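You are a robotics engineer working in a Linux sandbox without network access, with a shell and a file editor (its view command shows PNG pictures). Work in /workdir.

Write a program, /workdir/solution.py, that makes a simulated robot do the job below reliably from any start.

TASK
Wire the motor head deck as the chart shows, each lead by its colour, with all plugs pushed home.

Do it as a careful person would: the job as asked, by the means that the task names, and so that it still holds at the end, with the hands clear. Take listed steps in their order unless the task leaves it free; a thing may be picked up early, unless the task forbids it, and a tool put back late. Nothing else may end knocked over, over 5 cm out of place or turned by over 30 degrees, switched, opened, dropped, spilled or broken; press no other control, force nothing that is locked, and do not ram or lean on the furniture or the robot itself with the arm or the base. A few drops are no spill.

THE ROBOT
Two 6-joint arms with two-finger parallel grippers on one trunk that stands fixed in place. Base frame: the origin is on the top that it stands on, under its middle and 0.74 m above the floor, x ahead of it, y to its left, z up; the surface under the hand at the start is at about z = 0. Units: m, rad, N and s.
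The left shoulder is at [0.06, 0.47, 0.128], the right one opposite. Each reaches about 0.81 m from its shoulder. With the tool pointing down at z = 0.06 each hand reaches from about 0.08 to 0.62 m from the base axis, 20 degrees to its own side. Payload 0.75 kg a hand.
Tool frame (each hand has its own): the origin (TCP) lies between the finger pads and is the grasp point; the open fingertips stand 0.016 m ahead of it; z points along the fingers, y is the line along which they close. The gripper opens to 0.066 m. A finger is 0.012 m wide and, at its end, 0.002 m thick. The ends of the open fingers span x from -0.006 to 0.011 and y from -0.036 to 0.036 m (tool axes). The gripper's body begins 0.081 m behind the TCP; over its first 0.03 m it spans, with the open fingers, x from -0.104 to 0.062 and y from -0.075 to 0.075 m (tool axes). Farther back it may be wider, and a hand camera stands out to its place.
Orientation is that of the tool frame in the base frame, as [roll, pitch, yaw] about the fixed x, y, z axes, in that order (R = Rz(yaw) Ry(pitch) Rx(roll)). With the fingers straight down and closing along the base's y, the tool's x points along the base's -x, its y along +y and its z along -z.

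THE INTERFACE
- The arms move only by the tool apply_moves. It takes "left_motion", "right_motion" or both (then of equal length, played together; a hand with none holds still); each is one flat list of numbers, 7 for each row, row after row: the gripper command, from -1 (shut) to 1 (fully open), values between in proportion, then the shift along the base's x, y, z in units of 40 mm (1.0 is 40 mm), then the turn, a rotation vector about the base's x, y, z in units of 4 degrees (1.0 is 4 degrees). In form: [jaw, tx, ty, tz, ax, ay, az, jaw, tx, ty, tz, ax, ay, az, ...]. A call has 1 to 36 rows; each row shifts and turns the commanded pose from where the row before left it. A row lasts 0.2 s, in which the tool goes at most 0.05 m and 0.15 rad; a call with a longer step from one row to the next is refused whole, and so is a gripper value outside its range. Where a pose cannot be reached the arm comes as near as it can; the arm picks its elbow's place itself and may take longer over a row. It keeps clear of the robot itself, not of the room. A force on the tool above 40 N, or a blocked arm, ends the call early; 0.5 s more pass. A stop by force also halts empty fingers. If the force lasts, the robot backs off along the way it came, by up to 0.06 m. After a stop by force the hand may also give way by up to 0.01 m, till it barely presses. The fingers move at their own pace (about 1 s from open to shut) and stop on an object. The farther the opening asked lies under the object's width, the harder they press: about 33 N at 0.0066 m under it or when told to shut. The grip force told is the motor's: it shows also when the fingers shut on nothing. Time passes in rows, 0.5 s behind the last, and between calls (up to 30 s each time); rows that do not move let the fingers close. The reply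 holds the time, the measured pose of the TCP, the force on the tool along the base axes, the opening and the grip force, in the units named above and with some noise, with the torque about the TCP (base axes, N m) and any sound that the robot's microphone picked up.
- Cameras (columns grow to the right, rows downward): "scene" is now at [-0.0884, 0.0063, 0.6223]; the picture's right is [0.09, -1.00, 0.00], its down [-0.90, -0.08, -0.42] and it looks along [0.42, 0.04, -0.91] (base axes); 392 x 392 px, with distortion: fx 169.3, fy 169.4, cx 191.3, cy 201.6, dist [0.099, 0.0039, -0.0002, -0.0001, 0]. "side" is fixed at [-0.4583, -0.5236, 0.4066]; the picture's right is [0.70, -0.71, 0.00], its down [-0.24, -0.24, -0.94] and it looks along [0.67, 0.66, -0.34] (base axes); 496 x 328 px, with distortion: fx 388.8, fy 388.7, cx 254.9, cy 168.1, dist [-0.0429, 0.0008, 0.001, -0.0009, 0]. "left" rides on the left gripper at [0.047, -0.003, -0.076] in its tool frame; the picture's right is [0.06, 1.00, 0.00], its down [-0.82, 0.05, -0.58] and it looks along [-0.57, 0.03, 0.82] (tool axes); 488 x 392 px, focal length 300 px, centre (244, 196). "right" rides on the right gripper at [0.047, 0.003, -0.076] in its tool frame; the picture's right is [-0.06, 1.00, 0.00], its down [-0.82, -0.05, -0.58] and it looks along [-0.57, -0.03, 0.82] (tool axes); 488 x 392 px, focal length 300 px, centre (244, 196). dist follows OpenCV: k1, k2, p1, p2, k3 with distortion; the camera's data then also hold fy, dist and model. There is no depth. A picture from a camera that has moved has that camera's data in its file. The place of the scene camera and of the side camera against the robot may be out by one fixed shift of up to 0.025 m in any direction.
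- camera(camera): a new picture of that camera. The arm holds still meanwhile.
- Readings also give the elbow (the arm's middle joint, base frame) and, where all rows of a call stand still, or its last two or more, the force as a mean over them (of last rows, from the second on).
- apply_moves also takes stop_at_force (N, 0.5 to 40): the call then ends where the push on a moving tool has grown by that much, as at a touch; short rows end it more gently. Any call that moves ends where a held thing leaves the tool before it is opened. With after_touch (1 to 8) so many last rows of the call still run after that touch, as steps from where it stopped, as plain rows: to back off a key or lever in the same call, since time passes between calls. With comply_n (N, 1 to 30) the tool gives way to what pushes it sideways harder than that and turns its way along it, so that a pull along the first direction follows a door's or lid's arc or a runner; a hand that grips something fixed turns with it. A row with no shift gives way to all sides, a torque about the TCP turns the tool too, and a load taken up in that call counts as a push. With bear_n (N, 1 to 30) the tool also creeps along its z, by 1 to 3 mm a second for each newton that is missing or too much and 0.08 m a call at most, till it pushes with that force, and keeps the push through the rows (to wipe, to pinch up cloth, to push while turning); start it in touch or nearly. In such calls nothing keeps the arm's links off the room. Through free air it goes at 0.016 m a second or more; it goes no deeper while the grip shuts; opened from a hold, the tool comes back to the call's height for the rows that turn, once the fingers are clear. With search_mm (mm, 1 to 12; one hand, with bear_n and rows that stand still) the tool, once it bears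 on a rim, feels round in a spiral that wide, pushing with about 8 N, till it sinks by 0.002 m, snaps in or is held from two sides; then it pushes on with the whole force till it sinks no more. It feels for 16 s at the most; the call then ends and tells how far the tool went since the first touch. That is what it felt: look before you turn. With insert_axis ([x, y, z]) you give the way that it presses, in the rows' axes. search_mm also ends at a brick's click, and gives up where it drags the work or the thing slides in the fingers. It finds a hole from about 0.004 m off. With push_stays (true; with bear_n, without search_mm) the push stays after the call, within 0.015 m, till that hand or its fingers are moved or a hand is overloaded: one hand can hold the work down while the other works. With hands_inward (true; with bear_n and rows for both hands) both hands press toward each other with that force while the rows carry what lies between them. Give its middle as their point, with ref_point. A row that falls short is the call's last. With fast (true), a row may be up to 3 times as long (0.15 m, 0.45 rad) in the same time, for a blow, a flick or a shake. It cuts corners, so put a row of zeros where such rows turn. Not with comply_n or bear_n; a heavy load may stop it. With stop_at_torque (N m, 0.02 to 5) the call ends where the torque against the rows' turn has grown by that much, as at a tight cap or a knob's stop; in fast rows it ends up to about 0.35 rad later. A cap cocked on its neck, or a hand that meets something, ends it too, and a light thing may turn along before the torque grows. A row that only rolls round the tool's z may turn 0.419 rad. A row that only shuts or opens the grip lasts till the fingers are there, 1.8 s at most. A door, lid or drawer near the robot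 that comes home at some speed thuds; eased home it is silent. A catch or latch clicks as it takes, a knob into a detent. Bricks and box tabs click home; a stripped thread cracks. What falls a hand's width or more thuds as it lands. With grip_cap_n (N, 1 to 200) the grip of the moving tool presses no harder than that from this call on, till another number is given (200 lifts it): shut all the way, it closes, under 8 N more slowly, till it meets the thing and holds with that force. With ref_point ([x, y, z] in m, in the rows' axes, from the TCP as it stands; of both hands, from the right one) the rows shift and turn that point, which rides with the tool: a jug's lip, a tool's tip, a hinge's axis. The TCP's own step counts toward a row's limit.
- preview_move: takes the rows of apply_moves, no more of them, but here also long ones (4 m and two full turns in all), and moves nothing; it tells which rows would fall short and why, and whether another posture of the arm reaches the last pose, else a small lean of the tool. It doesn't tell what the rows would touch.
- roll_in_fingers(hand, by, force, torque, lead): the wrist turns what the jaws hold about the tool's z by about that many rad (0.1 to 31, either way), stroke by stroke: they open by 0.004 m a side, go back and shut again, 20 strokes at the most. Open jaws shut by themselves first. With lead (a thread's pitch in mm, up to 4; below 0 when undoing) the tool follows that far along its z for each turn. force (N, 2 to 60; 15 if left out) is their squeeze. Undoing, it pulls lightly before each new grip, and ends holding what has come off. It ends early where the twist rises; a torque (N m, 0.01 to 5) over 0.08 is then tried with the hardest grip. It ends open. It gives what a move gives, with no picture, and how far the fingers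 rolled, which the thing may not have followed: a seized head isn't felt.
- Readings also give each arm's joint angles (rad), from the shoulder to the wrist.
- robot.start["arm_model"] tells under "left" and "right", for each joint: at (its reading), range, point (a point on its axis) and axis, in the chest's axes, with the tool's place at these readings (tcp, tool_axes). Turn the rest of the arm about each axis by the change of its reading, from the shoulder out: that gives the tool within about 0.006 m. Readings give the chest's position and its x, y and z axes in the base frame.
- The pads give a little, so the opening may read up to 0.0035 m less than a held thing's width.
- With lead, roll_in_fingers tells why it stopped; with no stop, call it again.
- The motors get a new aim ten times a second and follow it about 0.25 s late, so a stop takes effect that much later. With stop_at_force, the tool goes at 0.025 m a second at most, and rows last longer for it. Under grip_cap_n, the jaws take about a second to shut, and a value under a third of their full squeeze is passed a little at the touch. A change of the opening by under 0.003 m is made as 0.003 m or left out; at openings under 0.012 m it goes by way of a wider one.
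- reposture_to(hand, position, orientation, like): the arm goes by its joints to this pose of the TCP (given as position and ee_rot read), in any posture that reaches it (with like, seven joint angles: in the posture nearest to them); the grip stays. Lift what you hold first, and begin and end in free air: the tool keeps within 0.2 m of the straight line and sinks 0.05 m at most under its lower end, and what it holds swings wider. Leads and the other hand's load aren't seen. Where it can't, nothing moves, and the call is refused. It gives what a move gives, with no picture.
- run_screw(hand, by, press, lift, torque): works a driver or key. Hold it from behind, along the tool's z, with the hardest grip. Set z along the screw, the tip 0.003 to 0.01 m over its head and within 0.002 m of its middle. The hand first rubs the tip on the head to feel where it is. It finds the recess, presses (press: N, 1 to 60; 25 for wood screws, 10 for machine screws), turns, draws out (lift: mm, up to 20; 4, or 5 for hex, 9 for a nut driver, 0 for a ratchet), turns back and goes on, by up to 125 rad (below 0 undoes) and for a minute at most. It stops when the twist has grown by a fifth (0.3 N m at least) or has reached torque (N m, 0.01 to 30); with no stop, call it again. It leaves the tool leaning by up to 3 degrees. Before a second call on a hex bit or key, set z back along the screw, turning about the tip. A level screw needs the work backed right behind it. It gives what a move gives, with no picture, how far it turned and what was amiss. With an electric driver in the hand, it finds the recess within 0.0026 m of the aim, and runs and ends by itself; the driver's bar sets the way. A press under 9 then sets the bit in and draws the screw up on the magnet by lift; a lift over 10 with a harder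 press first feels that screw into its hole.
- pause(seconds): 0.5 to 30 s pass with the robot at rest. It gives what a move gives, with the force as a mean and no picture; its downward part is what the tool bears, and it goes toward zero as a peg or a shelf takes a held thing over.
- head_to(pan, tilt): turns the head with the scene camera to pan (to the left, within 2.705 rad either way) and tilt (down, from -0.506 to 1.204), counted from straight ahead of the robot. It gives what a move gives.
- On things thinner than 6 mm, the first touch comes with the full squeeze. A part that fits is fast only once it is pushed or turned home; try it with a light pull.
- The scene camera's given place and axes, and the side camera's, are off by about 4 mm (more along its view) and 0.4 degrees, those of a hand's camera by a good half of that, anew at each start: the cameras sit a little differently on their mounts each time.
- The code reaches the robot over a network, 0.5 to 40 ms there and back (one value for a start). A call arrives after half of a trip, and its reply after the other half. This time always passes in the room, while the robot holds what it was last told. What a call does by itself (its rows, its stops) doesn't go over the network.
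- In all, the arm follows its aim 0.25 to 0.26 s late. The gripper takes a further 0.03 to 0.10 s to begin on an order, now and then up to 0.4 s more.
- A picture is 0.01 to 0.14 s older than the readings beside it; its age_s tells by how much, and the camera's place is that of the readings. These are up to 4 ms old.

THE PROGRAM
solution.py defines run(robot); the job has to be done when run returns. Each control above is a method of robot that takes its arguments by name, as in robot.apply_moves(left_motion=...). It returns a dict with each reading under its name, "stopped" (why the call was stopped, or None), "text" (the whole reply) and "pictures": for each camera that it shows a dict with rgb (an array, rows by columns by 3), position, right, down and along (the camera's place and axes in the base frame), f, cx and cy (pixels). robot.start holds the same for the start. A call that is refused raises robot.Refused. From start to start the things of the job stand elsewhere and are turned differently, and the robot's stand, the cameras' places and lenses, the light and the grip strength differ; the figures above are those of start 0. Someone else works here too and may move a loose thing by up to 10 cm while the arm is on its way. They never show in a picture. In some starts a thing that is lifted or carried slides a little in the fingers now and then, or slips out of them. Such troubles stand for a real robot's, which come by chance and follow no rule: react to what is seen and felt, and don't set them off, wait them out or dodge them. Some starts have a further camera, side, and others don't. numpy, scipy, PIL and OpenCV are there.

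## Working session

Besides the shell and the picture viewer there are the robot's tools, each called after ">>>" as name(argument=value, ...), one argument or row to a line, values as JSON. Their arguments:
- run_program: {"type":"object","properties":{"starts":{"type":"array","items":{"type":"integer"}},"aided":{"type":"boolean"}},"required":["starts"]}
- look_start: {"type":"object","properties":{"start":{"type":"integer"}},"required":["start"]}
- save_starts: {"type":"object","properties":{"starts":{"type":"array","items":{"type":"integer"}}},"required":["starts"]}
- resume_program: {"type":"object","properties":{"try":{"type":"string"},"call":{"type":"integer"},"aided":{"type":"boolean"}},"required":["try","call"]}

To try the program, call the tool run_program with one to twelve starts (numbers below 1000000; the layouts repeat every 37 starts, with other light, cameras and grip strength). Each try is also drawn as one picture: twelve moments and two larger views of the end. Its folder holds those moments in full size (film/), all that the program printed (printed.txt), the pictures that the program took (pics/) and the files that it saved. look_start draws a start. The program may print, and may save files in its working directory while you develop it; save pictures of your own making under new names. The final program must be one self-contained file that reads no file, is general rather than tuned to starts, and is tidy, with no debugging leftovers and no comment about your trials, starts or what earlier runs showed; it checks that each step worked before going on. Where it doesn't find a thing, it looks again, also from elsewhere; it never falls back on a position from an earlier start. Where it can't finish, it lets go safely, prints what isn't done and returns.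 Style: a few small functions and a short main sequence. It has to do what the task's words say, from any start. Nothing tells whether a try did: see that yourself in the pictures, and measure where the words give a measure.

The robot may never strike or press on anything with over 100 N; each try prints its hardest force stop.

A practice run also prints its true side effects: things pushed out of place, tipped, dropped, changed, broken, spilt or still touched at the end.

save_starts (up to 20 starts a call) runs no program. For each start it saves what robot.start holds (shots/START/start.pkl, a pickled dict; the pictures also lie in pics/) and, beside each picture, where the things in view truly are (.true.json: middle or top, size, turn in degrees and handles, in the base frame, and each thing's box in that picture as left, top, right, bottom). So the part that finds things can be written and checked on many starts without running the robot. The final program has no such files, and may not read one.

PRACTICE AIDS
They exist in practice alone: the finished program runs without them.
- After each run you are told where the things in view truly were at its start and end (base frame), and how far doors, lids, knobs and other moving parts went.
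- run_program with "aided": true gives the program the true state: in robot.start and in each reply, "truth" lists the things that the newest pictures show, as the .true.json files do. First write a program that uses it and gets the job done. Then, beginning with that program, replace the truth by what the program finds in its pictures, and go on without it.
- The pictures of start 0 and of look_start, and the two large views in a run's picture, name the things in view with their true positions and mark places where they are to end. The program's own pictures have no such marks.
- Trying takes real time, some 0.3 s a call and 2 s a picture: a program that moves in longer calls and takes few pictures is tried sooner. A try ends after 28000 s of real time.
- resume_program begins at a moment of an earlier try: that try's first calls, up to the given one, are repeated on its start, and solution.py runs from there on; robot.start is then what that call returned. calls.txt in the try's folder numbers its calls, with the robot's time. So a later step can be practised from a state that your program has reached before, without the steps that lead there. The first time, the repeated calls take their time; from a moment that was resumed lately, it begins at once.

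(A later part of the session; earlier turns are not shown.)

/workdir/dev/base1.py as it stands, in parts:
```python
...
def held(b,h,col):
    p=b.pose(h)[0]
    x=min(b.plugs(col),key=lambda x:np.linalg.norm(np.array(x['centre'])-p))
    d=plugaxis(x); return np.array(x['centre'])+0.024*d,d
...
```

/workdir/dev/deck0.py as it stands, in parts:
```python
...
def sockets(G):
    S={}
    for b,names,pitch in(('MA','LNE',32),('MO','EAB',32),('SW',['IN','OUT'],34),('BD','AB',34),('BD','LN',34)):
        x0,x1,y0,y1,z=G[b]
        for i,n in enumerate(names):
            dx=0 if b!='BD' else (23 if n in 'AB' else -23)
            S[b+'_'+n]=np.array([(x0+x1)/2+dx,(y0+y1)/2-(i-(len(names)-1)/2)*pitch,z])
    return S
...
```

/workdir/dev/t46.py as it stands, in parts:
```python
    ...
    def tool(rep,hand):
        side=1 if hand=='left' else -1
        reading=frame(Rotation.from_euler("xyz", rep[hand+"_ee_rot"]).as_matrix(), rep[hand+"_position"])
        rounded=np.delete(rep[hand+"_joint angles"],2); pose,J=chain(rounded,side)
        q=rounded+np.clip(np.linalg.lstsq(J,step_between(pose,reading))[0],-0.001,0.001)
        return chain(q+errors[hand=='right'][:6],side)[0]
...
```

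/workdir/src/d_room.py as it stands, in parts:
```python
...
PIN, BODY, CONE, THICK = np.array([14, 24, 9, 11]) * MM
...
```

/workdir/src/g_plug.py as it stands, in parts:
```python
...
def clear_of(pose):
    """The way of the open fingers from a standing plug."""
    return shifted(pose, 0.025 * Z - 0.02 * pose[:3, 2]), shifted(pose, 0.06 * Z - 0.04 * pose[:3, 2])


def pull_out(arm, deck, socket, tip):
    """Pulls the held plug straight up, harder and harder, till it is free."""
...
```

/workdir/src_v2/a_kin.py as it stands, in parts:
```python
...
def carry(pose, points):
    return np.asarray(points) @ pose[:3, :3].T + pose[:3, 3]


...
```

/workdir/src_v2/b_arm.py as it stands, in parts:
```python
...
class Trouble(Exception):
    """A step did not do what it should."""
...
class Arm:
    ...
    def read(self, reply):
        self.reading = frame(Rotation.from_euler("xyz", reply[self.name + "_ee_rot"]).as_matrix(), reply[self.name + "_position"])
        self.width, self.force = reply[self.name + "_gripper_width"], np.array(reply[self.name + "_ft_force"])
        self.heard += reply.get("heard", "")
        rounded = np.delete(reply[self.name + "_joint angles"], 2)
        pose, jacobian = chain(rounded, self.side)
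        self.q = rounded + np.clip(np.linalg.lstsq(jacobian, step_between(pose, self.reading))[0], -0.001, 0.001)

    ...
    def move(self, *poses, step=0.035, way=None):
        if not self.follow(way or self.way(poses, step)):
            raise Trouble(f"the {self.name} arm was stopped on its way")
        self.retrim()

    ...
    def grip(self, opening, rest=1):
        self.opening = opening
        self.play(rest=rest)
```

```bash
cd /workdir && cat src/f_pick.py
```

```text
# ---------------------------------------------------------------- taking up a plug

class Lead:
    """A lead, the two sockets that it joins, and where it was seen last."""
    SLACK = 0.16

    def __init__(self, colour, sockets, deck):
        self.colour, self.sockets, self.place, self.misses = colour, sockets, None, 0
        self.length = np.linalg.norm(deck.sockets[sockets[0]] - deck.sockets[sockets[1]]) + self.SLACK


def survey(arm, deck, place):
    """Looks down on the bench at that place."""
    arm.opening = OPEN
    travel(arm, looking_pose(arm, place * [1, 1, 0] + [-0.03, 0, 0.28], place * [1, 1, 0] + 0.02 * X, np.pi), 0.17)
    view = arm.look()
    keep(view=view.pose, tool=view.tool, tag="survey")
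    return BenchView(view, deck)


def search_places(deck, arm):
    near = deck.middle[1] + 0.19 * arm.side
    return [np.array([x, y, 0]) for x, y in ((0.33, near), (0.1, near - 0.03 * arm.side), (0.12, 0.28 * arm.side), (0.27, 0.33 * arm.side), (0.28, 0.46 * arm.side), (0.42, 0.36 * arm.side))]


def find_leads(arms, deck, leads):
    """Notes where each lead's plugs lie."""
    best = {}
    for arm in arms:
        make_way(arms, arm)
        for place in search_places(deck, arm):
            bench = survey(arm, deck, place)
            for lead in leads:
                for score, plug in bench.plugs(lead.colour):
                    if score > best.get(lead, 0):
                        best[lead], lead.place = score, carry(plug, -0.03 * X)


def pick_pose(arm, deck, plug, leans=(30, 22, 15, 8, 0, -10)):
    """The hand's pose with its fingertips on the bench on both sides of the lying plug, or None."""
    fingertips = np.array([[x, y, 0.016] for x in (-0.006, 0.006) for y in (-0.013, 0.013)])
    for twist, lean in itertools.product((0, 7, -7, 14, -14), leans):
        pose = hand_pose(heading_of(plug) + twist * DEG, lean * DEG, carry(plug, (PIN + BODY / 2 - GRIP) * X), PAD)
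        pose[2, 3] -= carry(pose, fingertips)[:, 2].min()
        free = not deck.covers(carry(pose, np.r_[fingertips, fingertips * [1.5, 1.2, 0]]), 2 * MM).any()
        if free and deck.suits(arm, pose, shifted(pose, 0.07 * Z)) and arm.clears_itself(*(shifted(pose, up * Z) for up in (0.15, 0.07, 0))):
            return pose


def crowding(bench, plug):
    return max(bench.clutter(plug @ frame(origin=[-0.006, y, 0]), 0.009, 0.003) for y in (-0.012, 0.012))


def find_loose(arm, deck, lead, benches, finder):
    """The pose of a plug or a stretch of cord that the hand can take, from the first of these pictures that shows one, or None."""
    for bench in benches:
        found = sorted(finder(bench, lead.colour)[:60], key=lambda fit: crowding(bench, fit[1]) - fit[0])
        note("survey", lead.colour, [(round(float(s), 2), (deck.local(p[:3, 3])[:2] / MM).round().tolist(), round(heading_of(p) / DEG), round(float(crowding(bench, p)), 2)) for s, p in found[:3]])
        for _, pose in found[lead.misses % 2:] + found[:1]:
            if crowding(bench, pose) < 0.5 and pick_pose(arm, deck, pose) is not None:
                return pose


def close_in(arm, deck, lead, thing, finder):
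    """Looks at the lying thing from close by till the hand hovers right over it; gives its pose and the pose to grip it in."""
    pose = pick_pose(arm, deck, thing)
    for _ in range(3):
        if pose is None:
            break
        travel(arm, shifted(pose, 0.07 * Z), 0.15 if np.linalg.norm((arm.tool() - pose)[:2, 3]) > 0.05 else 0)
        view = arm.look()
        keep(view=view.pose, tool=view.tool, tag="hover", colour=lead.colour)
        near = finder(BenchView(view, deck), lead.colour, thing[:3, 3], 0.03)
        if not near:
            raise Trouble("it is no longer where it was")
        before, thing = thing, min(near, key=lambda fit: np.linalg.norm((fit[1] - thing)[:3] @ [0.05, 0, 0, 10]) - fit[0])[1]
        note(lead.colour, "hover", round(near[0][0], 2), (thing - before)[:2, 3] / MM, round(heading_of(thing) / DEG))
        pose = pick_pose(arm, deck, thing)
        if pose is not None and thing[:3, 0] @ before[:3, 0] > 0.95 and np.linalg.norm((thing - before)[:3, 3]) < 0.015:
            return thing, pose
    raise Trouble("the hand could not get over it")


def pinch(arm, pose, thinnest, thickest):
    """Sets the fingertips down at the pose and shuts them on a thing of that thickness."""
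    arm.opening = 0.021
    arm.settle(shifted(pose, 0.02 * Z), PAD, 1.5 * MM)
    arm.press([pose], -2 * Z, PAD, step=0.01)
    note("down", (arm.tool() - pose)[:3, 3] / MM @ pose[:3, :3], "lean", round(np.arcsin(pose[2, 0]) / DEG))
    if arm.tool()[2, 3] > pose[2, 3] + 0.005:
        raise Trouble("the fingers met something beside it")
    arm.grip(0, 3)
    note("width", arm.width / MM)
    if not thinnest < arm.width < thickest:
        arm.grip(0.021)
        raise Trouble("the fingers did not get it alone")


def take(arm, deck, lead, plug):
    """Grips the lying plug and lifts it; gives its pose in the hand."""
    plug, pose = close_in(arm, deck, lead, plug, BenchView.plugs)
    pinch(arm, pose, 0.0085, 0.013)
    held = np.linalg.inv(arm.tool()) @ plug @ frame(origin=(PIN + BODY / 2) * X)
    rise(arm, 0.045)
    return frame(held_pose(slant_of(held))[:3, :3], held[:3, 3] * [1, 0, 1])


def shift_lead(arm, deck, lead, cord, spot):
    """Draws a lead whose plugs cannot be taken to a free spot, by its cord."""
    pinch(arm, close_in(arm, deck, lead, cord, BenchView.cords)[1], 0.001, 0.006)
    pose = arm.tool()
    way = (spot - pose[:3, 3]) * [1, 1, 0]
    arm.move(shifted(pose, 0.08 * Z), shifted(pose, way + 0.08 * Z))
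    lead.place = spot


def check_grip(arm):
    if arm.width < 0.008:
        raise Trouble("the plug slipped out of the fingers")


# ---------------------------------------------------------------- standing a plug up in the fingers

def swing_poses(deck, held, slant, angle):
    """The hand's poses that keep the pin's tip at the foot of the rim while the plug turns in the fingers to that slant."""
    foot, pad, now = deck.rim(angle, MM) + 0.002 * Z, carry(held, -GRIP * X), slant_of(held)
    return [hand_pose(heading_of(deck.pose) + angle + np.pi, (25 * DEG - b) / 3, foot, pad + GRIP * np.array([np.sin(b), 0, np.cos(b)]))
            for b in np.linspace(now, slant, int(abs(now - slant) / (7 * DEG)) + 2)]


class Lane:
    """The free bench on one side of the deck: angles at which the hand can work at the rim, and a spot for a lead's loose end."""

    def __init__(self, arm, deck, lead, socket):
        def cost(angle, beyond, along, across, pull):
            patch = frame(deck.pose[:3, :3] @ turn(angle * Z), deck.rim(angle, beyond))
            return self.bench.clutter(patch, along, across, lead.colour) + pull * np.linalg.norm((patch[:3, 3] - deck.sockets[socket])[:2])

        self.bench = survey(arm, deck, deck.middle + [0, 0.21 * arm.side, 0])
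        angles = np.radians([*range(72, 130, 7), 152, 160, 170]) * arm.side
        self.angles = sorted((angle for angle in angles if deck.suits(arm, *swing_poses(deck, held_pose(80 * DEG), 25 * DEG, angle))),
                             key=lambda angle: cost(angle, 0.022, 0.018, 0.01, 3))
        spots = [(angle, beyond) for angle in np.radians(range(75, 135, 5)) * arm.side for beyond in (0.08, 0.1, 0.12)
                 if np.linalg.norm((deck.rim(angle, beyond) - arm.shoulder)[:2]) > 0.21]
        self.spot = deck.rim(*min(spots, key=lambda spot: cost(*spot, 0.04, 0.03, 1)))
        note("lane", np.degrees(self.angles[:3]), deck.local(self.spot)[:2] / MM)


def turn_upright(arm, deck, held, slant, angle):
    """With a light grip, sets the pin against the deck's rim and swings the hand over it."""
    swing, inward = swing_poses(deck, held, slant, angle), unit(deck.middle - deck.rim(angle))
    start = shifted(swing[0], 0.002 * Z - 0.007 * inward)
    travel(arm, shifted(start, 0.025 * Z - 0.005 * inward), 0.08)
    arm.settle(start, held[:3, 3], 1.5 * MM, 2)
    arm.play(rest=1, grip_cap_n=8)
    arm.press([swing[0], *swing], 3 * inward, held[:3, 3])
    note("swing", round(angle / DEG), (arm.tool() - swing[-1])[:3, 3] / MM @ turn(heading_of(swing[0]) * Z), arm.force)
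    arm.press([shifted(swing[-1], -0.008 * inward)], 0 * Z, PAD, grip_cap_n=200)


def measure_held(arm, deck, angle):
    """Looks at the held plug against the bench beside the deck; gives its pose in the hand."""
    views, usual = [], held_pose(30 * DEG)[:3, 3]
    for aside, beyond in ((-3.5, 0.022), (3.5, 0.04), (-7, 0.055), (8, 0.02)):
        pose = hand_pose(heading_of(deck.pose) + angle + np.pi, 0, deck.rim(angle + aside * DEG, beyond) + 0.035 * Z, usual)
        travel(arm, pose, 0.14 if np.linalg.norm((arm.tool() - pose)[:2, 3]) > 0.07 else 0)
        check_grip(arm)
        views.append(arm.look())
        keep(view=views[-1].pose, tool=arm.tool(), mount=arm.mount(), tag="pivoted", colour=arm.colour, n=len(views))
        if len(views) > 1:
            score, held = see_held(views, arm.mount(), arm.width)
            note("held", round(score, 1), "slant", round(slant_of(held) / DEG), "slid", (carry(held, -GRIP * X) - PAD) @ held[:3, :3] / MM, true_held(arm, held))
            if score > (5, 4.5, 3.4)[len(views) - 2]:
                return held
    raise Trouble("the plug was not made out in the fingers")


def socket_poses(arm, deck, socket, held):
    """The hand's poses that stand the held plug on the socket, those that face the shoulder first."""
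    place = deck.sockets[socket]
    poses = [hand_pose(bearing(arm.shoulder - place) + aside * DEG, -slant_of(held), place, held[:3, 3]) for aside in sorted(range(-90, 91, 10), key=abs)]
    return [pose for pose in poses if deck.suits(arm, shifted(pose, -0.02 * Z), shifted(pose, 0.07 * Z))]


def best_slant(arm, deck, socket):
    for slant in np.arange(30, 56, 4) * DEG:
        if all(socket_poses(arm, deck, socket, held_pose(slant + change)) for change in (-5 * DEG, 2 * DEG)):
            return slant
    raise Trouble(f"{socket} is out of the {arm.name} hand's reach")


def stand_up(arm, deck, socket, held, angles):
    """Turns the plug in the fingers till it can be stood on the socket; gives its pose in the hand."""
    slant = best_slant(arm, deck, socket)
    for attempt in range(4):
        if slant_of(held) < slant + 9 * DEG and socket_poses(arm, deck, socket, held):
            return held
        if not slant < slant_of(held) < 87 * DEG or attempt == 3:
            raise Trouble("the plug does not sit in the fingers as needed")
        turn_upright(arm, deck, held, slant, angles[attempt % len(angles)])
        held = measure_held(arm, deck, angles[attempt % len(angles)])
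```

```bash
cd /workdir && cat src/g_plug.py dev/f6.py dev/log.py dev/opt.py
```

```text
# ---------------------------------------------------------------- carrying a plug to its socket

def gap(points, *line):
    """The least distance, seen from above, between the points and a line with corners."""
    along = np.concatenate([np.linspace(a, b, 40) for a, b in zip(line, line[1:])])
    return min((np.linalg.norm((along - point)[:, :2], axis=1).min() for point in points), default=1)


def plan_route(arm, deck, socket, held, anchor, tried):
    """The hand's pose at the socket and a place to pass on the way, so that the cord trails clear of the empty sockets."""
    place, routes = deck.sockets[socket], []
    empty = [other for name, other in deck.sockets.items() if name not in {*deck.filled, socket}]
    for (rank, pose), bend in itertools.product(enumerate(socket_poses(arm, deck, socket, held)), (0, 0.04, -0.04)):
        via, loop = (place + anchor) / 2 + bend * unit(np.cross(Z, place - anchor)), place - 0.03 * level(heading_of(pose))
        if bend == 0 or deck.covers(anchor) and deck.suits(arm, shifted(pose, (via - place) * [1, 1, 0] + 0.05 * Z)):
            clear = min(gap(empty, place, loop, via, anchor), 0.025) + min(gap([place], loop, via), 0.022)
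            again = sum(np.cos(heading_of(pose) - heading_of(other)) > 0.8 for other in tried)
            routes.append((clear - 0.0002 * rank - 0.03 * abs(bend) - 0.03 * again, pose, via))
    return max(routes, key=lambda route: route[0])[1:]


def raised_pose(arm, place, height, like):
    """The hand high over that place, tipped toward its shoulder, with its wrist rolled as in the other pose."""
    for lower, lean in itertools.product((0, 0.03, 0.06), (30, 45, 60)):
        pose = hand_pose(bearing(arm.shoulder - place), -lean * DEG, np.r_[place[:2], height - lower], PAD)
        if arm.reaches(pose):
            return arm.tool(np.r_[arm.joints(pose)[:5], arm.joints(like)[5]])
    raise Trouble("the lead cannot be lifted high enough")


def lay_out(arm, deck, lead, pose, spot):
    """Lifts the lead till it hangs free, and lays its other plug down at the spot, pin outward, on the way to the pose."""
    outward, start = unit((spot - pose[:3, 3]) * [1, 1, 0]), arm.tool()[:3, 3]
    if deck.covers(start):
        arm.move(raised_pose(arm, start, lead.length + 0.11, pose), step=0.02)
    arm.move(raised_pose(arm, spot + 0.025 * outward, lead.length + 0.08, pose), step=0.025)
    arm.play(rest=5)
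    keep_scene(arm, "hang")
    check_grip(arm)
    arm.move(raised_pose(arm, spot + 0.025 * outward, lead.length + 0.025, pose), raised_pose(arm, spot - 0.04 * outward, lead.length - 0.03, pose),
             shifted(pose, 0.05 * Z + 0.015 * outward), shifted(pose, 0.02 * Z), step=0.02)


def carry_over(arm, deck, socket, held, pose, via):
    """Carries a lead's second plug over the others to just above its socket."""
    place, height = deck.sockets[socket], 0.11
    lifted = shifted(arm.tool(), (height - 0.01 - carry(arm.tool(), held[:3, 3])[2]) * Z)
    arm.move(lifted, *(shifted(pose, np.r_[stop[:2], height] - place) for stop in (via, place)), shifted(pose, 0.02 * Z))


# ---------------------------------------------------------------- plugging in and out

def depth(arm, deck, socket, tip):
    return deck.sockets[socket][2] - carry(arm.tool(), tip)[2]


def probe(arm, deck, socket, tip, pose):
    """Sets the pin down at the pose and leans on it lightly; tells whether it sinks in."""
    for height in (0.01, 0.006, 0.003):
        arm.move(shifted(pose, height * Z))
    arm.press([shifted(pose, -MM * Z)], 0 * Z, tip)
    axes = turn(heading_of(pose) * Z)
    text = [(carry(arm.tool(), tip) - carry(pose, tip)) @ axes / MM]
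    for push in (7, 7, 8, 10, 12):
        before = depth(arm, deck, socket, tip)
        arm.press([arm.tool()], -push * Z, tip)
        text += [(carry(arm.tool(), tip) - carry(pose, tip)) @ axes / MM, arm.force @ axes]
        if depth(arm, deck, socket, tip) > 0.005 or depth(arm, deck, socket, tip) < before + MM and arm.force[2] > 7.5:
            break
    note("probe", "YES" if depth(arm, deck, socket, tip) > 0.004 else "NO ", *text, true_plug(arm, arm.colour))
    return depth(arm, deck, socket, tip) > 0.004


def feel_for_socket(arm, deck, socket, held, pose):
    """Looks for the hole and probes there till the pin goes in; tells whether it did."""
    tip, place = held[:3, 3], deck.sockets[socket]
    arm.move(shifted(pose, 0.014 * Z))
    view = arm.look()
    keep(view=view.pose, tool=view.tool, mount=view.mount, tag="over", colour=arm.colour, socket=socket, held=held)
    check_grip(arm)
    clear, hole = see_hole(view, place)
    note("over", socket, round(float(clear), 2), (hole - place)[:2] / MM, true_plug(arm, arm.colour))
    aim = (hole if clear > 0.6 else place) - place
    return any(probe(arm, deck, socket, tip, shifted(pose, aim + turn(heading_of(pose) * Z)[:, :2] @ aside * MM))
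               for aside in ((0, 0), (0, 0), (-1.5, 0), (1.5, 0), (0, 1.3), (0, -1.3), (-3, 0), (3, 0), (0, 0)))


def push_home(arm, deck, socket, tip):
    """Pushes straight down, harder and harder, till the plug has snapped in and is seated; tells whether it did."""
    home, push = shifted(arm.tool(), (depth(arm, deck, socket, tip) - PIN) * Z), -8 * Z
    for _ in range(8):
        if not arm.press([home], push, tip):
            break
        note("push", push, (carry(arm.tool(), tip) - deck.sockets[socket]) / MM, arm.force)
        if arm.force[2] > (18 if "snap" in arm.heard else 35) or depth(arm, deck, socket, tip) > PIN + 0.006:
            break
        push = push + 0.5 * arm.force * [1, 1, 0] - min(7, 37 - arm.force[2]) * Z
    arm.press([arm.tool()], -2 * Z, tip)
    return "snap" in arm.heard


def clear_of(pose):
    """The way of the open fingers from a standing plug."""
    return shifted(pose, 0.025 * Z - 0.02 * pose[:3, 2]), shifted(pose, 0.06 * Z - 0.04 * pose[:3, 2])


def pull_out(arm, deck, socket, tip):
    """Pulls the held plug straight up, harder and harder, till it is free."""
    start = arm.tool()
    for pull in range(4, 36, 7):
        if depth(arm, deck, socket, tip) > 0.005:
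            arm.press([shifted(start, 0.004 * Z)], pull * Z, tip)
    arm.press([shifted(start, 0.035 * Z)], 0 * Z, tip, step=0.02)
    arm.retrim()
    check_grip(arm)


def unplug(arm, deck, socket):
    """Takes a plug out of its socket again; gives its pose in the hand."""
    held = held_pose(best_slant(arm, deck, socket))
    before = deck.filled[socket]
    pose = shifted(max(socket_poses(arm, deck, socket, held), key=lambda pose: pose[:2, 0] @ before[:2, 0]), -PIN * Z)
    near, far = clear_of(pose)
    arm.opening = 0.021
    travel(arm, far, 0.17)
    arm.settle(near, PAD)
    arm.press([pose], 0 * Z, PAD, step=0.01)
    arm.grip(0, 3)
    note("unplug", (arm.tool() - pose)[:3, 3] / MM, arm.width / MM)
    if not 0.0085 < arm.width < 0.013:
        arm.grip(0.021)
        arm.move(near, far)
        raise Trouble(f"the plug in {socket} could not be gripped")
    held[:3, 3] = carry(np.linalg.inv(arm.tool()), deck.sockets[socket] - PIN * Z) * [1, 0, 1]
    pull_out(arm, deck, socket, held[:3, 3])
    del deck.filled[socket]
    note("pulled", true_plug(arm, arm.colour))
    return held


def plug_in(arm, deck, lead, socket, held, lane):
    """Brings the held plug into the socket and lets go of it once it is home."""
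    first, tried = [deck.sockets[name] for name in lead.sockets if name in deck.filled], []
    for attempt in range(4):
        if attempt:
            held = measure_held(arm, deck, lane.angles[0])
        held = stand_up(arm, deck, socket, held, lane.angles)
        pose, via = plan_route(arm, deck, socket, held, first[0] if first else lane.spot, tried)
        note("route", round(np.degrees(heading_of(pose) - bearing(arm.shoulder - deck.sockets[socket]) + np.pi) % 360 - 180), deck.local(via)[:2] / MM)
        if first:
            carry_over(arm, deck, socket, held, pose, via)
        else:
            lay_out(arm, deck, lead, pose, lane.spot)
        lead.place, arm.heard = lane.spot, ""
        home = feel_for_socket(arm, deck, socket, held, pose) and push_home(arm, deck, socket, held[:3, 3])
        keep_view(arm, "home" if home else "failed", colour=arm.colour, socket=socket, held=held)
        note("HOME" if home else "FAILED", true_plug(arm, arm.colour))
        if home:
            deck.filled[socket] = pose
            arm.grip(0.02)
            return arm.move(*clear_of(arm.tool()))
        pull_out(arm, deck, socket, held[:3, 3])
        tried.append(pose)
    raise Trouble(f"the plug did not go into {socket}")


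def lay_down(arm, deck, spot):
    """Puts what the hand may hold on the bench at the spot, and lifts the hand."""
    if arm.opening == 0 and arm.width > 0.001:
        outward = unit(spot - deck.middle)
        pose = hand_pose(bearing(outward), 15 * DEG, spot - 0.02 * outward + 0.04 * Z)
        travel(arm, pose, 0.14 if deck.covers(arm.tool()[:3, 3]) else 0.08)
    arm.grip(0.025)
    rise(arm, 0.15)


def connect(arms, deck, lead):
    """Puts one more plug of this lead into a socket, or brings the lead to where that can be done."""
    arm = arms[int(lead.place[1] < deck.middle[1])]
    arm.colour = lead.colour  # dev
    near, far = sorted(lead.sockets, key=lambda name: (name not in deck.filled, np.linalg.norm(deck.sockets[name] - deck.rim(100 * DEG * arm.side))))
    begun = near in deck.filled
    make_way(arms, arm)
    lane = Lane(arm, deck, lead, near)
    places = [lead.place, *sorted(search_places(deck, arm), key=lambda place: np.linalg.norm(place - lead.place))[:2 if begun else 6]]
    note("=====", lead.colour, far if begun else near, "misses", lead.misses)

    def benches():
        return itertools.chain([lane.bench], (survey(arm, deck, place) for place in places))

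    plug = find_loose(arm, deck, lead, benches(), BenchView.plugs) if lead.misses % 3 < 2 else None
    try:
        if plug is not None:
            lead.place = carry(plug, -0.03 * X)
            plug_in(arm, deck, lead, far if begun else near, take(arm, deck, lead, plug), lane)
        elif begun:
            plug_in(arm, deck, lead, near, unplug(arm, deck, near), lane)
        elif (cord := find_loose(arm, deck, lead, benches(), BenchView.cords)) is not None:
            shift_lead(arm, deck, lead, cord, lane.spot)
        else:
            find_leads(arms, deck, [lead])
        lead.misses = 0
    finally:
        lay_down(arm, deck, lane.spot)


def wire(arms, deck, lead):
    for _ in range(9):
        if not set(lead.sockets) <= set(deck.filled):
            try:
                connect(arms, deck, lead)
            except Trouble as trouble:
                note("TROUBLE", trouble)
                lead.misses += 1
WIRING={'brown':('MAINS L','SWITCH IN'),'black':('SWITCH OUT','BOARD L'),'blue':('MAINS N','BOARD N'),'green':('MAINS E','MOTOR E'),'red':('BOARD A','MOTOR A'),'white':('BOARD B','MOTOR B')}
COUNT=6
def main(robot):
    arms=[Arm(robot,'left',1),Arm(robot,'right',-1)]
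    for arm in arms: park(arm)
    deck=Deck(calibrate(arms,find_deck(robot)))
    keep(deck=deck.pose,errors=[a.errors for a in arms])
    leads=[Lead(c,s,deck) for c,s in WIRING.items()]
    find_leads(arms,deck,leads)
    note({l.colour:None if l.place is None else (deck.local(l.place)[:2]/MM).round().tolist() for l in leads})
    leads=[l for l in leads if l.place is not None]
    for lead in sorted(leads,key=lambda l:np.linalg.norm((abs(deck.local(l.place))-[0,0.15,0])*[0.5,1,0]))[:COUNT]:
        wire(arms,deck,lead)
    for arm in arms[::-1]:
        make_way(arms,arm); arm.opening=OPEN
        travel(arm,looking_pose(arm,deck.middle+[-0.05,0.03*arm.side,0.26],deck.middle+[0.0,0,0.04],np.pi),0.2); keep_view(arm,'final')
    park(arms[0])
    print('missing',set(SOCKETS)-set(deck.filled))
run=logged(main)


# ---- development only
import pickle, traceback, time
np.set_printoptions(precision=2, suppress=True, linewidth=200)
LOG = []
CLOCK = [0]
NOTES = open("notes.txt", "w") if __name__ != "offline" else __import__("sys").stdout
def note(*a):
    print("%6.1f #%d" % (CLOCK[0], sum(1 for l in LOG if 'call' in l)), *a, file=NOTES, flush=True)
def keep(**k):
    LOG.append(k)
class Logged:
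    def __init__(s, robot):
        s.robot, s.start, s.Refused, s.truth = robot, robot.start, robot.Refused, robot.start.get("truth")
    def __getattr__(s, name):
        def call(**k):
            r = getattr(s.robot, name)(**k)
            CLOCK[0] = r.get("t", CLOCK[0])
            if "truth" in r: s.truth = r["truth"]
            q = {a: b for a, b in r.items() if a != "pictures"}
            q["pictures"] = {c: {a: (cv2.imencode(".png", b)[1] if a == "rgb" else b) for a, b in p.items()} for c, p in (r.get("pictures") or {}).items()}
            LOG.append(dict(call=name, args=k, reply=q))
            if name == "apply_moves" and (r["stopped"] or "out of reach" in r["text"] or "heard" in r):
                note("   !", (r["stopped"] or "")[:110], [(a, b) for a, b in r.items() if "reach" in a or a == "heard"])
            return r
        return call
def logged(main):
    def run(robot):
        t = time.time()
        try:
            main(Logged(robot))
        except Exception:
            traceback.print_exc(file=__import__("sys").stdout)
        print("wall %.0f cpu %.0f" % (time.time() - t, time.process_time()))
        pickle.dump(LOG, open("log.pkl", "wb"))
    return run
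def keep_view(arm, tag, **k):
    v = arm.look(); keep(view=v.pose, tag=tag, tool=arm.tool(), **k); return v
def true_plug(arm, colour):
    P=[t for t in (arm.robot.truth or []) if t['name']==colour+' bullet plug']
    if not P: return None
    t=min(P,key=lambda t:np.linalg.norm(t['centre']-arm.tool()[:3,3]))
    return (np.array(t['centre'])/MM).round(), t.get('yaw'), t.get('tilt')
def true_held(arm, held):
    t=true_plug(arm, arm.colour)
    if t is None or t[1] is None: return None
    return "true slant %.0f dz %.1f"%(t[2]-np.arcsin(arm.tool()[2,0])/DEG, carry(arm.tool()@held,-0.0235*X)[2]/MM-t[0][2])
def keep_scene(arm, tag):
    if SCENES:
        arm.robot.camera(camera="side" if "side" in arm.robot.start["pictures"] else "scene"); keep(tag=tag, view=np.eye(4), colour=arm.colour)
SCENES = False
COUNT=2; SCENES=True
```

```bash
cd /workdir && python3 - <<'E'
import re
p='src/g_plug.py'; s=open(p).read()
s=s.replace('''    held[:3, 3] = carry(np.linalg.inv(arm.tool()), deck.sockets[socket] - PIN * Z) * [1, 0, 1]
    pull_out(arm, deck, socket, held[:3, 3])
    del deck.filled[socket]
''','''    held[:3, 3] = carry(np.linalg.inv(arm.tool()), deck.sockets[socket] - PIN * Z) * [1, 0, 1]
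    arm.heard = ""
    try:
        pull_out(arm, deck, socket, held[:3, 3])
    finally:
        if "pop" in arm.heard:
            del deck.filled[socket]
    if socket in deck.filled:
        arm.grip(0.021)
        arm.move(*clear_of(arm.tool()))
        raise Trouble(f"the plug did not come out of {socket}")
''')
open(p,'w').write(s)
E
./build.sh dev/log.py dev/f6.py && cat dev/off.py dev/data.py dev/t22.py dev/t24.py; ls runs | tail -20
```

```text
import glob,sys
sys.path.insert(0,'/workdir'); sys.path.insert(0,'/workdir/dev')
_g=globals(); _n=__name__; __name__='offline'
for f in sorted(glob.glob('/workdir/src/[a-y]_*.py'))+['/workdir/dev/log.py']:
    exec(compile(open(f).read(),f,'exec'),_g)
__name__=_n
from lg import *
from mont import mont as _mont
def show(ims,cols=3,scale=1,out='/workdir/tmp/a.png'):
    _mont([np.ascontiguousarray(i[...,::-1]) if i.ndim==3 else cv2.cvtColor(i,cv2.COLOR_GRAY2BGR) for i in ims],out,cols,scale)
from off import *
def views(pattern,tags):
    for r in sorted(glob.glob('/workdir/runs/'+pattern)):
        name=r.split('/')[-1]; L=load(name); deck=None
        for i,l in enumerate(L):
            if 'deck' in l: deck=l['deck']
            if l.get('tag') in tags:
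                v=View(pic(L[i-1])); v.pose=l['view']; v.tool=l.get('tool'); v.deck=deck; v.run=name; v.info=l; v.things=things(L[i-1]); v.hand=L[i-1]['args']['camera']
                yield v
# pictures just before a given trouble (first per colour)
from off import *
import re
ims=[]
pat,tag=sys.argv[2],sys.argv[3]
for r in sorted(glob.glob('/workdir/runs/'+sys.argv[1])):
    name=r.split('/')[-1]; L=load(name); idx=[i for i,l in enumerate(L) if 'call' in l]; seen=set(); prev=0; col=''
    for line in open(r+'/notes.txt'):
        m=re.match(r'\s*([\d.]+) #(\d+) (.*)',line)
        if not m: continue
        n=int(m[2]); t=m[3]
        if t.startswith(('survey','=====')): col=t.split()[1]
        if t.startswith(('HOME','TROUBLE')):
            if pat in t and col not in seen:
                seen.add(col)
                c=[i for i in range(idx[prev],idx[min(n,len(idx)-1)]) if L[i].get('tag')==tag]
                if c:
                    i=c[int(sys.argv[4])]; im=pic(L[i-1])['rgb'].copy()
                    if tag!='survey': im=im[0:260,114:374].copy()
                    cv2.putText(im,'%s %s #%d'%(name[9:],col,n),(2,im.shape[0]-6),0,0.6,(255,0,255),2); ims.append(im)
            prev=n
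print(len(ims)); show(ims,4 if tag=='survey' else 6,0.85 if tag=='survey' else 1)
from data import *
ims=[]
for p in sys.argv[1:]:
    for v in list(views(p,['final']))[-1:]:
        ims.append(v.rgb[:300,60:440].copy())
show(ims,4,1.05)
020_start18
020_start2
020_start20
020_start3
020_start5
020_start7
020_start9
021_start0
021_start1
021_start2
021_start3
022_start0
023_start0
023_start1
023_start2
023_start3
024_start0
024_start1
024_start2
024_start3
```

>>> run_program(
  starts=[4,5,6,7],
  aided=true,
)

```text
start 4: the program ran to its end; ended at 1329 s after 1181 calls; force stops 1, the hardest at 41 N; side effects: none; picture: runs/025_start4/film.png
truly, at the start (base frame, m): brown lead middle [0.093, 0.152, 0.002]; brown bullet plug middle [-0.006, 0.14, 0.006], turned -74.0 degrees; brown bullet plug middle [0.023, 0.113, 0.006], turned -74.0 degrees; black lead middle [0.265, -0.262, 0.002]; black bullet plug middle [0.167, -0.267, 0.006], turned -78.0 degrees; black bullet plug middle [0.193, -0.296, 0.006], turned -78.0 degrees; blue lead middle [0.13, 0.219, 0.002]; blue bullet plug middle [0.034, 0.271, 0.006], turned -110.0 degrees; blue bullet plug middle [0.041, 0.232, 0.006], turned -110.0 degrees; green lead middle [0.221, 0.294, 0.002]; green bullet plug middle [0.13, 0.333, 0.006], turned -104.0 degrees; green bullet plug middle [0.141, 0.295, 0.006], turned -104.0 degrees; red lead middle [0.085, -0.311, 0.002]; red bullet plug middle [-0.005, -0.249, 0.006], turned -117.0 degrees; red bullet plug middle [-0.002, -0.288, 0.006], turned -117.0 degrees; white lead middle [0.317, -0.503, 0.002]
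truly, at the end (base frame, m): brown lead middle [0.107, 0.014, 0.062]; brown bullet plug middle [0.148, 0.054, 0.05], turned 122.0 degrees; brown bullet plug middle [0.088, -0.033, 0.056], turned -66.0 degrees; black lead middle [0.108, -0.093, 0.06]; black bullet plug middle [0.088, -0.067, 0.056], turned -136.0 degrees; black bullet plug middle [0.158, -0.105, 0.05], turned -71.0 degrees; blue lead middle [0.155, -0.056, 0.073]; blue bullet plug middle [0.148, 0.022, 0.05], turned 122.0 degrees; blue bullet plug middle [0.158, -0.139, 0.05], turned 129.0 degrees; green lead middle [0.202, -0.016, 0.074]; green bullet plug middle [0.22, 0.038, 0.064], turned -118.0 degrees; green bullet plug middle [0.148, -0.01, 0.05], turned -110.0 degrees; red lead middle [0.231, -0.029, 0.07]; red bullet plug middle [0.22, 0.006, 0.066], turned -58.0 degrees; red bullet plug middle [0.204, -0.105, 0.05], turned -69.0 degrees; white lead middle [0.171, -0.056, 0.101]
missing set()
wall 2830 cpu 51

start 5: the program ran to its end; ended at 1034 s after 936 calls; force stops 0; side effects: none; picture: runs/025_start5/film.png
truly, at the start (base frame, m): brown lead middle [0.272, 0.248, 0.003]; brown bullet plug middle [0.173, 0.247, 0.006], turned -85.0 degrees; brown bullet plug middle [0.198, 0.221, 0.006], turned -82.0 degrees; black lead middle [0.241, -0.139, 0.003]; black bullet plug middle [0.15, -0.098, 0.006], turned -91.0 degrees; black bullet plug middle [0.17, -0.132, 0.006], turned -91.0 degrees; blue lead middle [0.261, 0.285, 0.003]; blue bullet plug middle [0.162, 0.329, 0.006], turned -104.0 degrees; blue bullet plug middle [0.171, 0.292, 0.006], turned -103.0 degrees; green lead middle [0.361, 0.334, 0.002]; green bullet plug middle [0.292, 0.405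, 0.006], turned -127.0 degrees; green bullet plug middle [0.288, 0.366, 0.006], turned -127.0 degrees; red lead middle [0.257, -0.2, 0.002]; red bullet plug middle [0.153, -0.232, 0.006], turned -65.0 degrees; red bullet plug middle [0.186, -0.254, 0.006], turned -65.0 degrees; white lead middle [0.449, -0.33, 0.002]
truly, at the end (base frame, m): brown lead middle [0.27, 0.077, 0.07]; brown bullet plug middle [0.298, 0.104, 0.05], turned -125.0 degrees; brown bullet plug middle [0.238, 0.017, 0.054], turned -18.0 degrees; black lead middle [0.37, -0.114, 0.034]; black bullet plug middle [0.308, -0.055, 0.05], turned -41.0 degrees; black bullet plug middle [0.386, -0.234, 0.006], turned 17.0 degrees; blue lead middle [0.342, 0.003, 0.079]; blue bullet plug middle [0.308, -0.089, 0.05], turned 180.0 degrees; blue bullet plug middle [0.298, 0.072, 0.05], turned -87.0 degrees; green lead middle [0.366, 0.042, 0.104]; green bullet plug middle [0.298, 0.04, 0.05], turned 165.0 degrees; green bullet plug middle [0.37, 0.088, 0.064], turned -91.0 degrees; red lead middle [0.339, 0.011, 0.062]; red bullet plug middle [0.37, 0.056, 0.064], turned 121.0 degrees; red bullet plug middle [0.354, -0.055, 0.05], turned -103.0 degrees; white lead middle [0.376, 0.009, 0.084]
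missing {'SWITCH OUT'}
wall 1758 cpu 50

start 6: the program ran to its end; ended at 890 s after 803 calls; force stops 0; side effects: none; picture: runs/025_start6/film.png
truly, at the start (base frame, m): brown lead middle [0.271, 0.239, 0.004]; brown bullet plug middle [0.175, 0.244, 0.006], turned -87.0 degrees; brown bullet plug middle [0.194, 0.214, 0.006], turned -84.0 degrees; black lead middle [0.207, -0.141, 0.003]; black bullet plug middle [0.132, -0.073, 0.006], turned -124.0 degrees; black bullet plug middle [0.133, -0.115, 0.006], turned -123.0 degrees; blue lead middle [0.309, 0.288, 0.003]; blue bullet plug middle [0.201, 0.313, 0.006], turned -95.0 degrees; blue bullet plug middle [0.222, 0.281, 0.006], turned -99.0 degrees; green lead middle [0.377, 0.324, 0.002]; green bullet plug middle [0.292, 0.374, 0.006], turned -112.0 degrees; green bullet plug middle [0.297, 0.335, 0.006], turned -111.0 degrees; red lead middle [0.25, -0.19, 0.003]; red bullet plug middle [0.141, -0.192, 0.006], turned -81.0 degrees; red bullet plug middle [0.166, -0.222, 0.006], turned -81.0 degrees; white lead middle [0.384, -0.243, 0.002]
truly, at the end (base frame, m): brown lead middle [0.264, 0.038, 0.071]; brown bullet plug middle [0.298, 0.104, 0.05], turned -86.0 degrees; brown bullet plug middle [0.238, 0.017, 0.054], turned -17.0 degrees; black lead middle [0.255, -0.057, 0.077]; black bullet plug middle [0.308, -0.055, 0.05], turned -121.0 degrees; black bullet plug middle [0.238, -0.017, 0.054], turned 69.0 degrees; blue lead middle [0.344, -0.003, 0.083]; blue bullet plug middle [0.308, -0.089, 0.051], turned 45.0 degrees; blue bullet plug middle [0.298, 0.072, 0.05], turned -178.0 degrees; green lead middle [0.35, 0.026, 0.1]; green bullet plug middle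 [0.298, 0.04, 0.051], turned 120.0 degrees; green bullet plug middle [0.37, 0.088, 0.064], turned -120.0 degrees; red lead middle [0.382, 0.001, 0.073]; red bullet plug middle [0.37, 0.056, 0.064], turned 141.0 degrees; red bullet plug middle [0.354, -0.055, 0.051], turned -56.0 degrees; white lead middle [0.385, -0.017, 0.061]
missing set()
wall 1679 cpu 43

start 7: the program ran to its end; ended at 934 s after 874 calls; force stops 0; side effects: none; picture: runs/025_start7/film.png
truly, at the start (base frame, m): brown lead middle [0.353, 0.184, 0.002]; brown bullet plug middle [0.255, 0.194, 0.006], turned -87.0 degrees; brown bullet plug middle [0.277, 0.161, 0.006], turned -87.0 degrees; black lead middle [0.437, -0.221, 0.002]; black bullet plug middle [0.345, -0.183, 0.006], turned -103.0 degrees; black bullet plug middle [0.357, -0.221, 0.006], turned -103.0 degrees; blue lead middle [0.328, 0.312, 0.002]; blue bullet plug middle [0.219, 0.312, 0.006], turned -82.0 degrees; blue bullet plug middle [0.244, 0.281, 0.006], turned -82.0 degrees; green lead middle [0.373, 0.442, 0.002]; green bullet plug middle [0.275, 0.429, 0.006], turned -74.0 degrees; green bullet plug middle [0.303, 0.402, 0.006], turned -74.0 degrees; red lead middle [0.217, -0.162, 0.002]; red bullet plug middle [0.108, -0.155, 0.006], turned -85.0 degrees; red bullet plug middle [0.131, -0.188, 0.006], turned -85.0 degrees; white lead middle [0.284, -0.245, 0.002]
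truly, at the end (base frame, m): brown lead middle [0.255, 0.031, 0.074]; brown bullet plug middle [0.298, 0.104, 0.05], turned -87.0 degrees; brown bullet plug middle [0.238, 0.017, 0.054], turned 71.0 degrees; black lead middle [0.251, -0.024, 0.079]; black bullet plug middle [0.238, -0.017, 0.054], turned 70.0 degrees; black bullet plug middle [0.308, -0.055, 0.05], turned -109.0 degrees; blue lead middle [0.337, -0.017, 0.085]; blue bullet plug middle [0.308, -0.089, 0.05], turned 124.0 degrees; blue bullet plug middle [0.298, 0.072, 0.05], turned -90.0 degrees; green lead middle [0.443, 0.131, 0.049]; green bullet plug middle [0.37, 0.088, 0.064], turned -120.0 degrees; green bullet plug middle [0.445, 0.245, 0.006], turned 11.0 degrees; red lead middle [0.333, 0.029, 0.074]; red bullet plug middle [0.37, 0.056, 0.064], turned 120.0 degrees; red bullet plug middle [0.354, -0.055, 0.05], turned -63.0 degrees; white lead middle [0.343, -0.011, 0.074]
missing {'MAINS E'}
wall 1676 cpu 48
```

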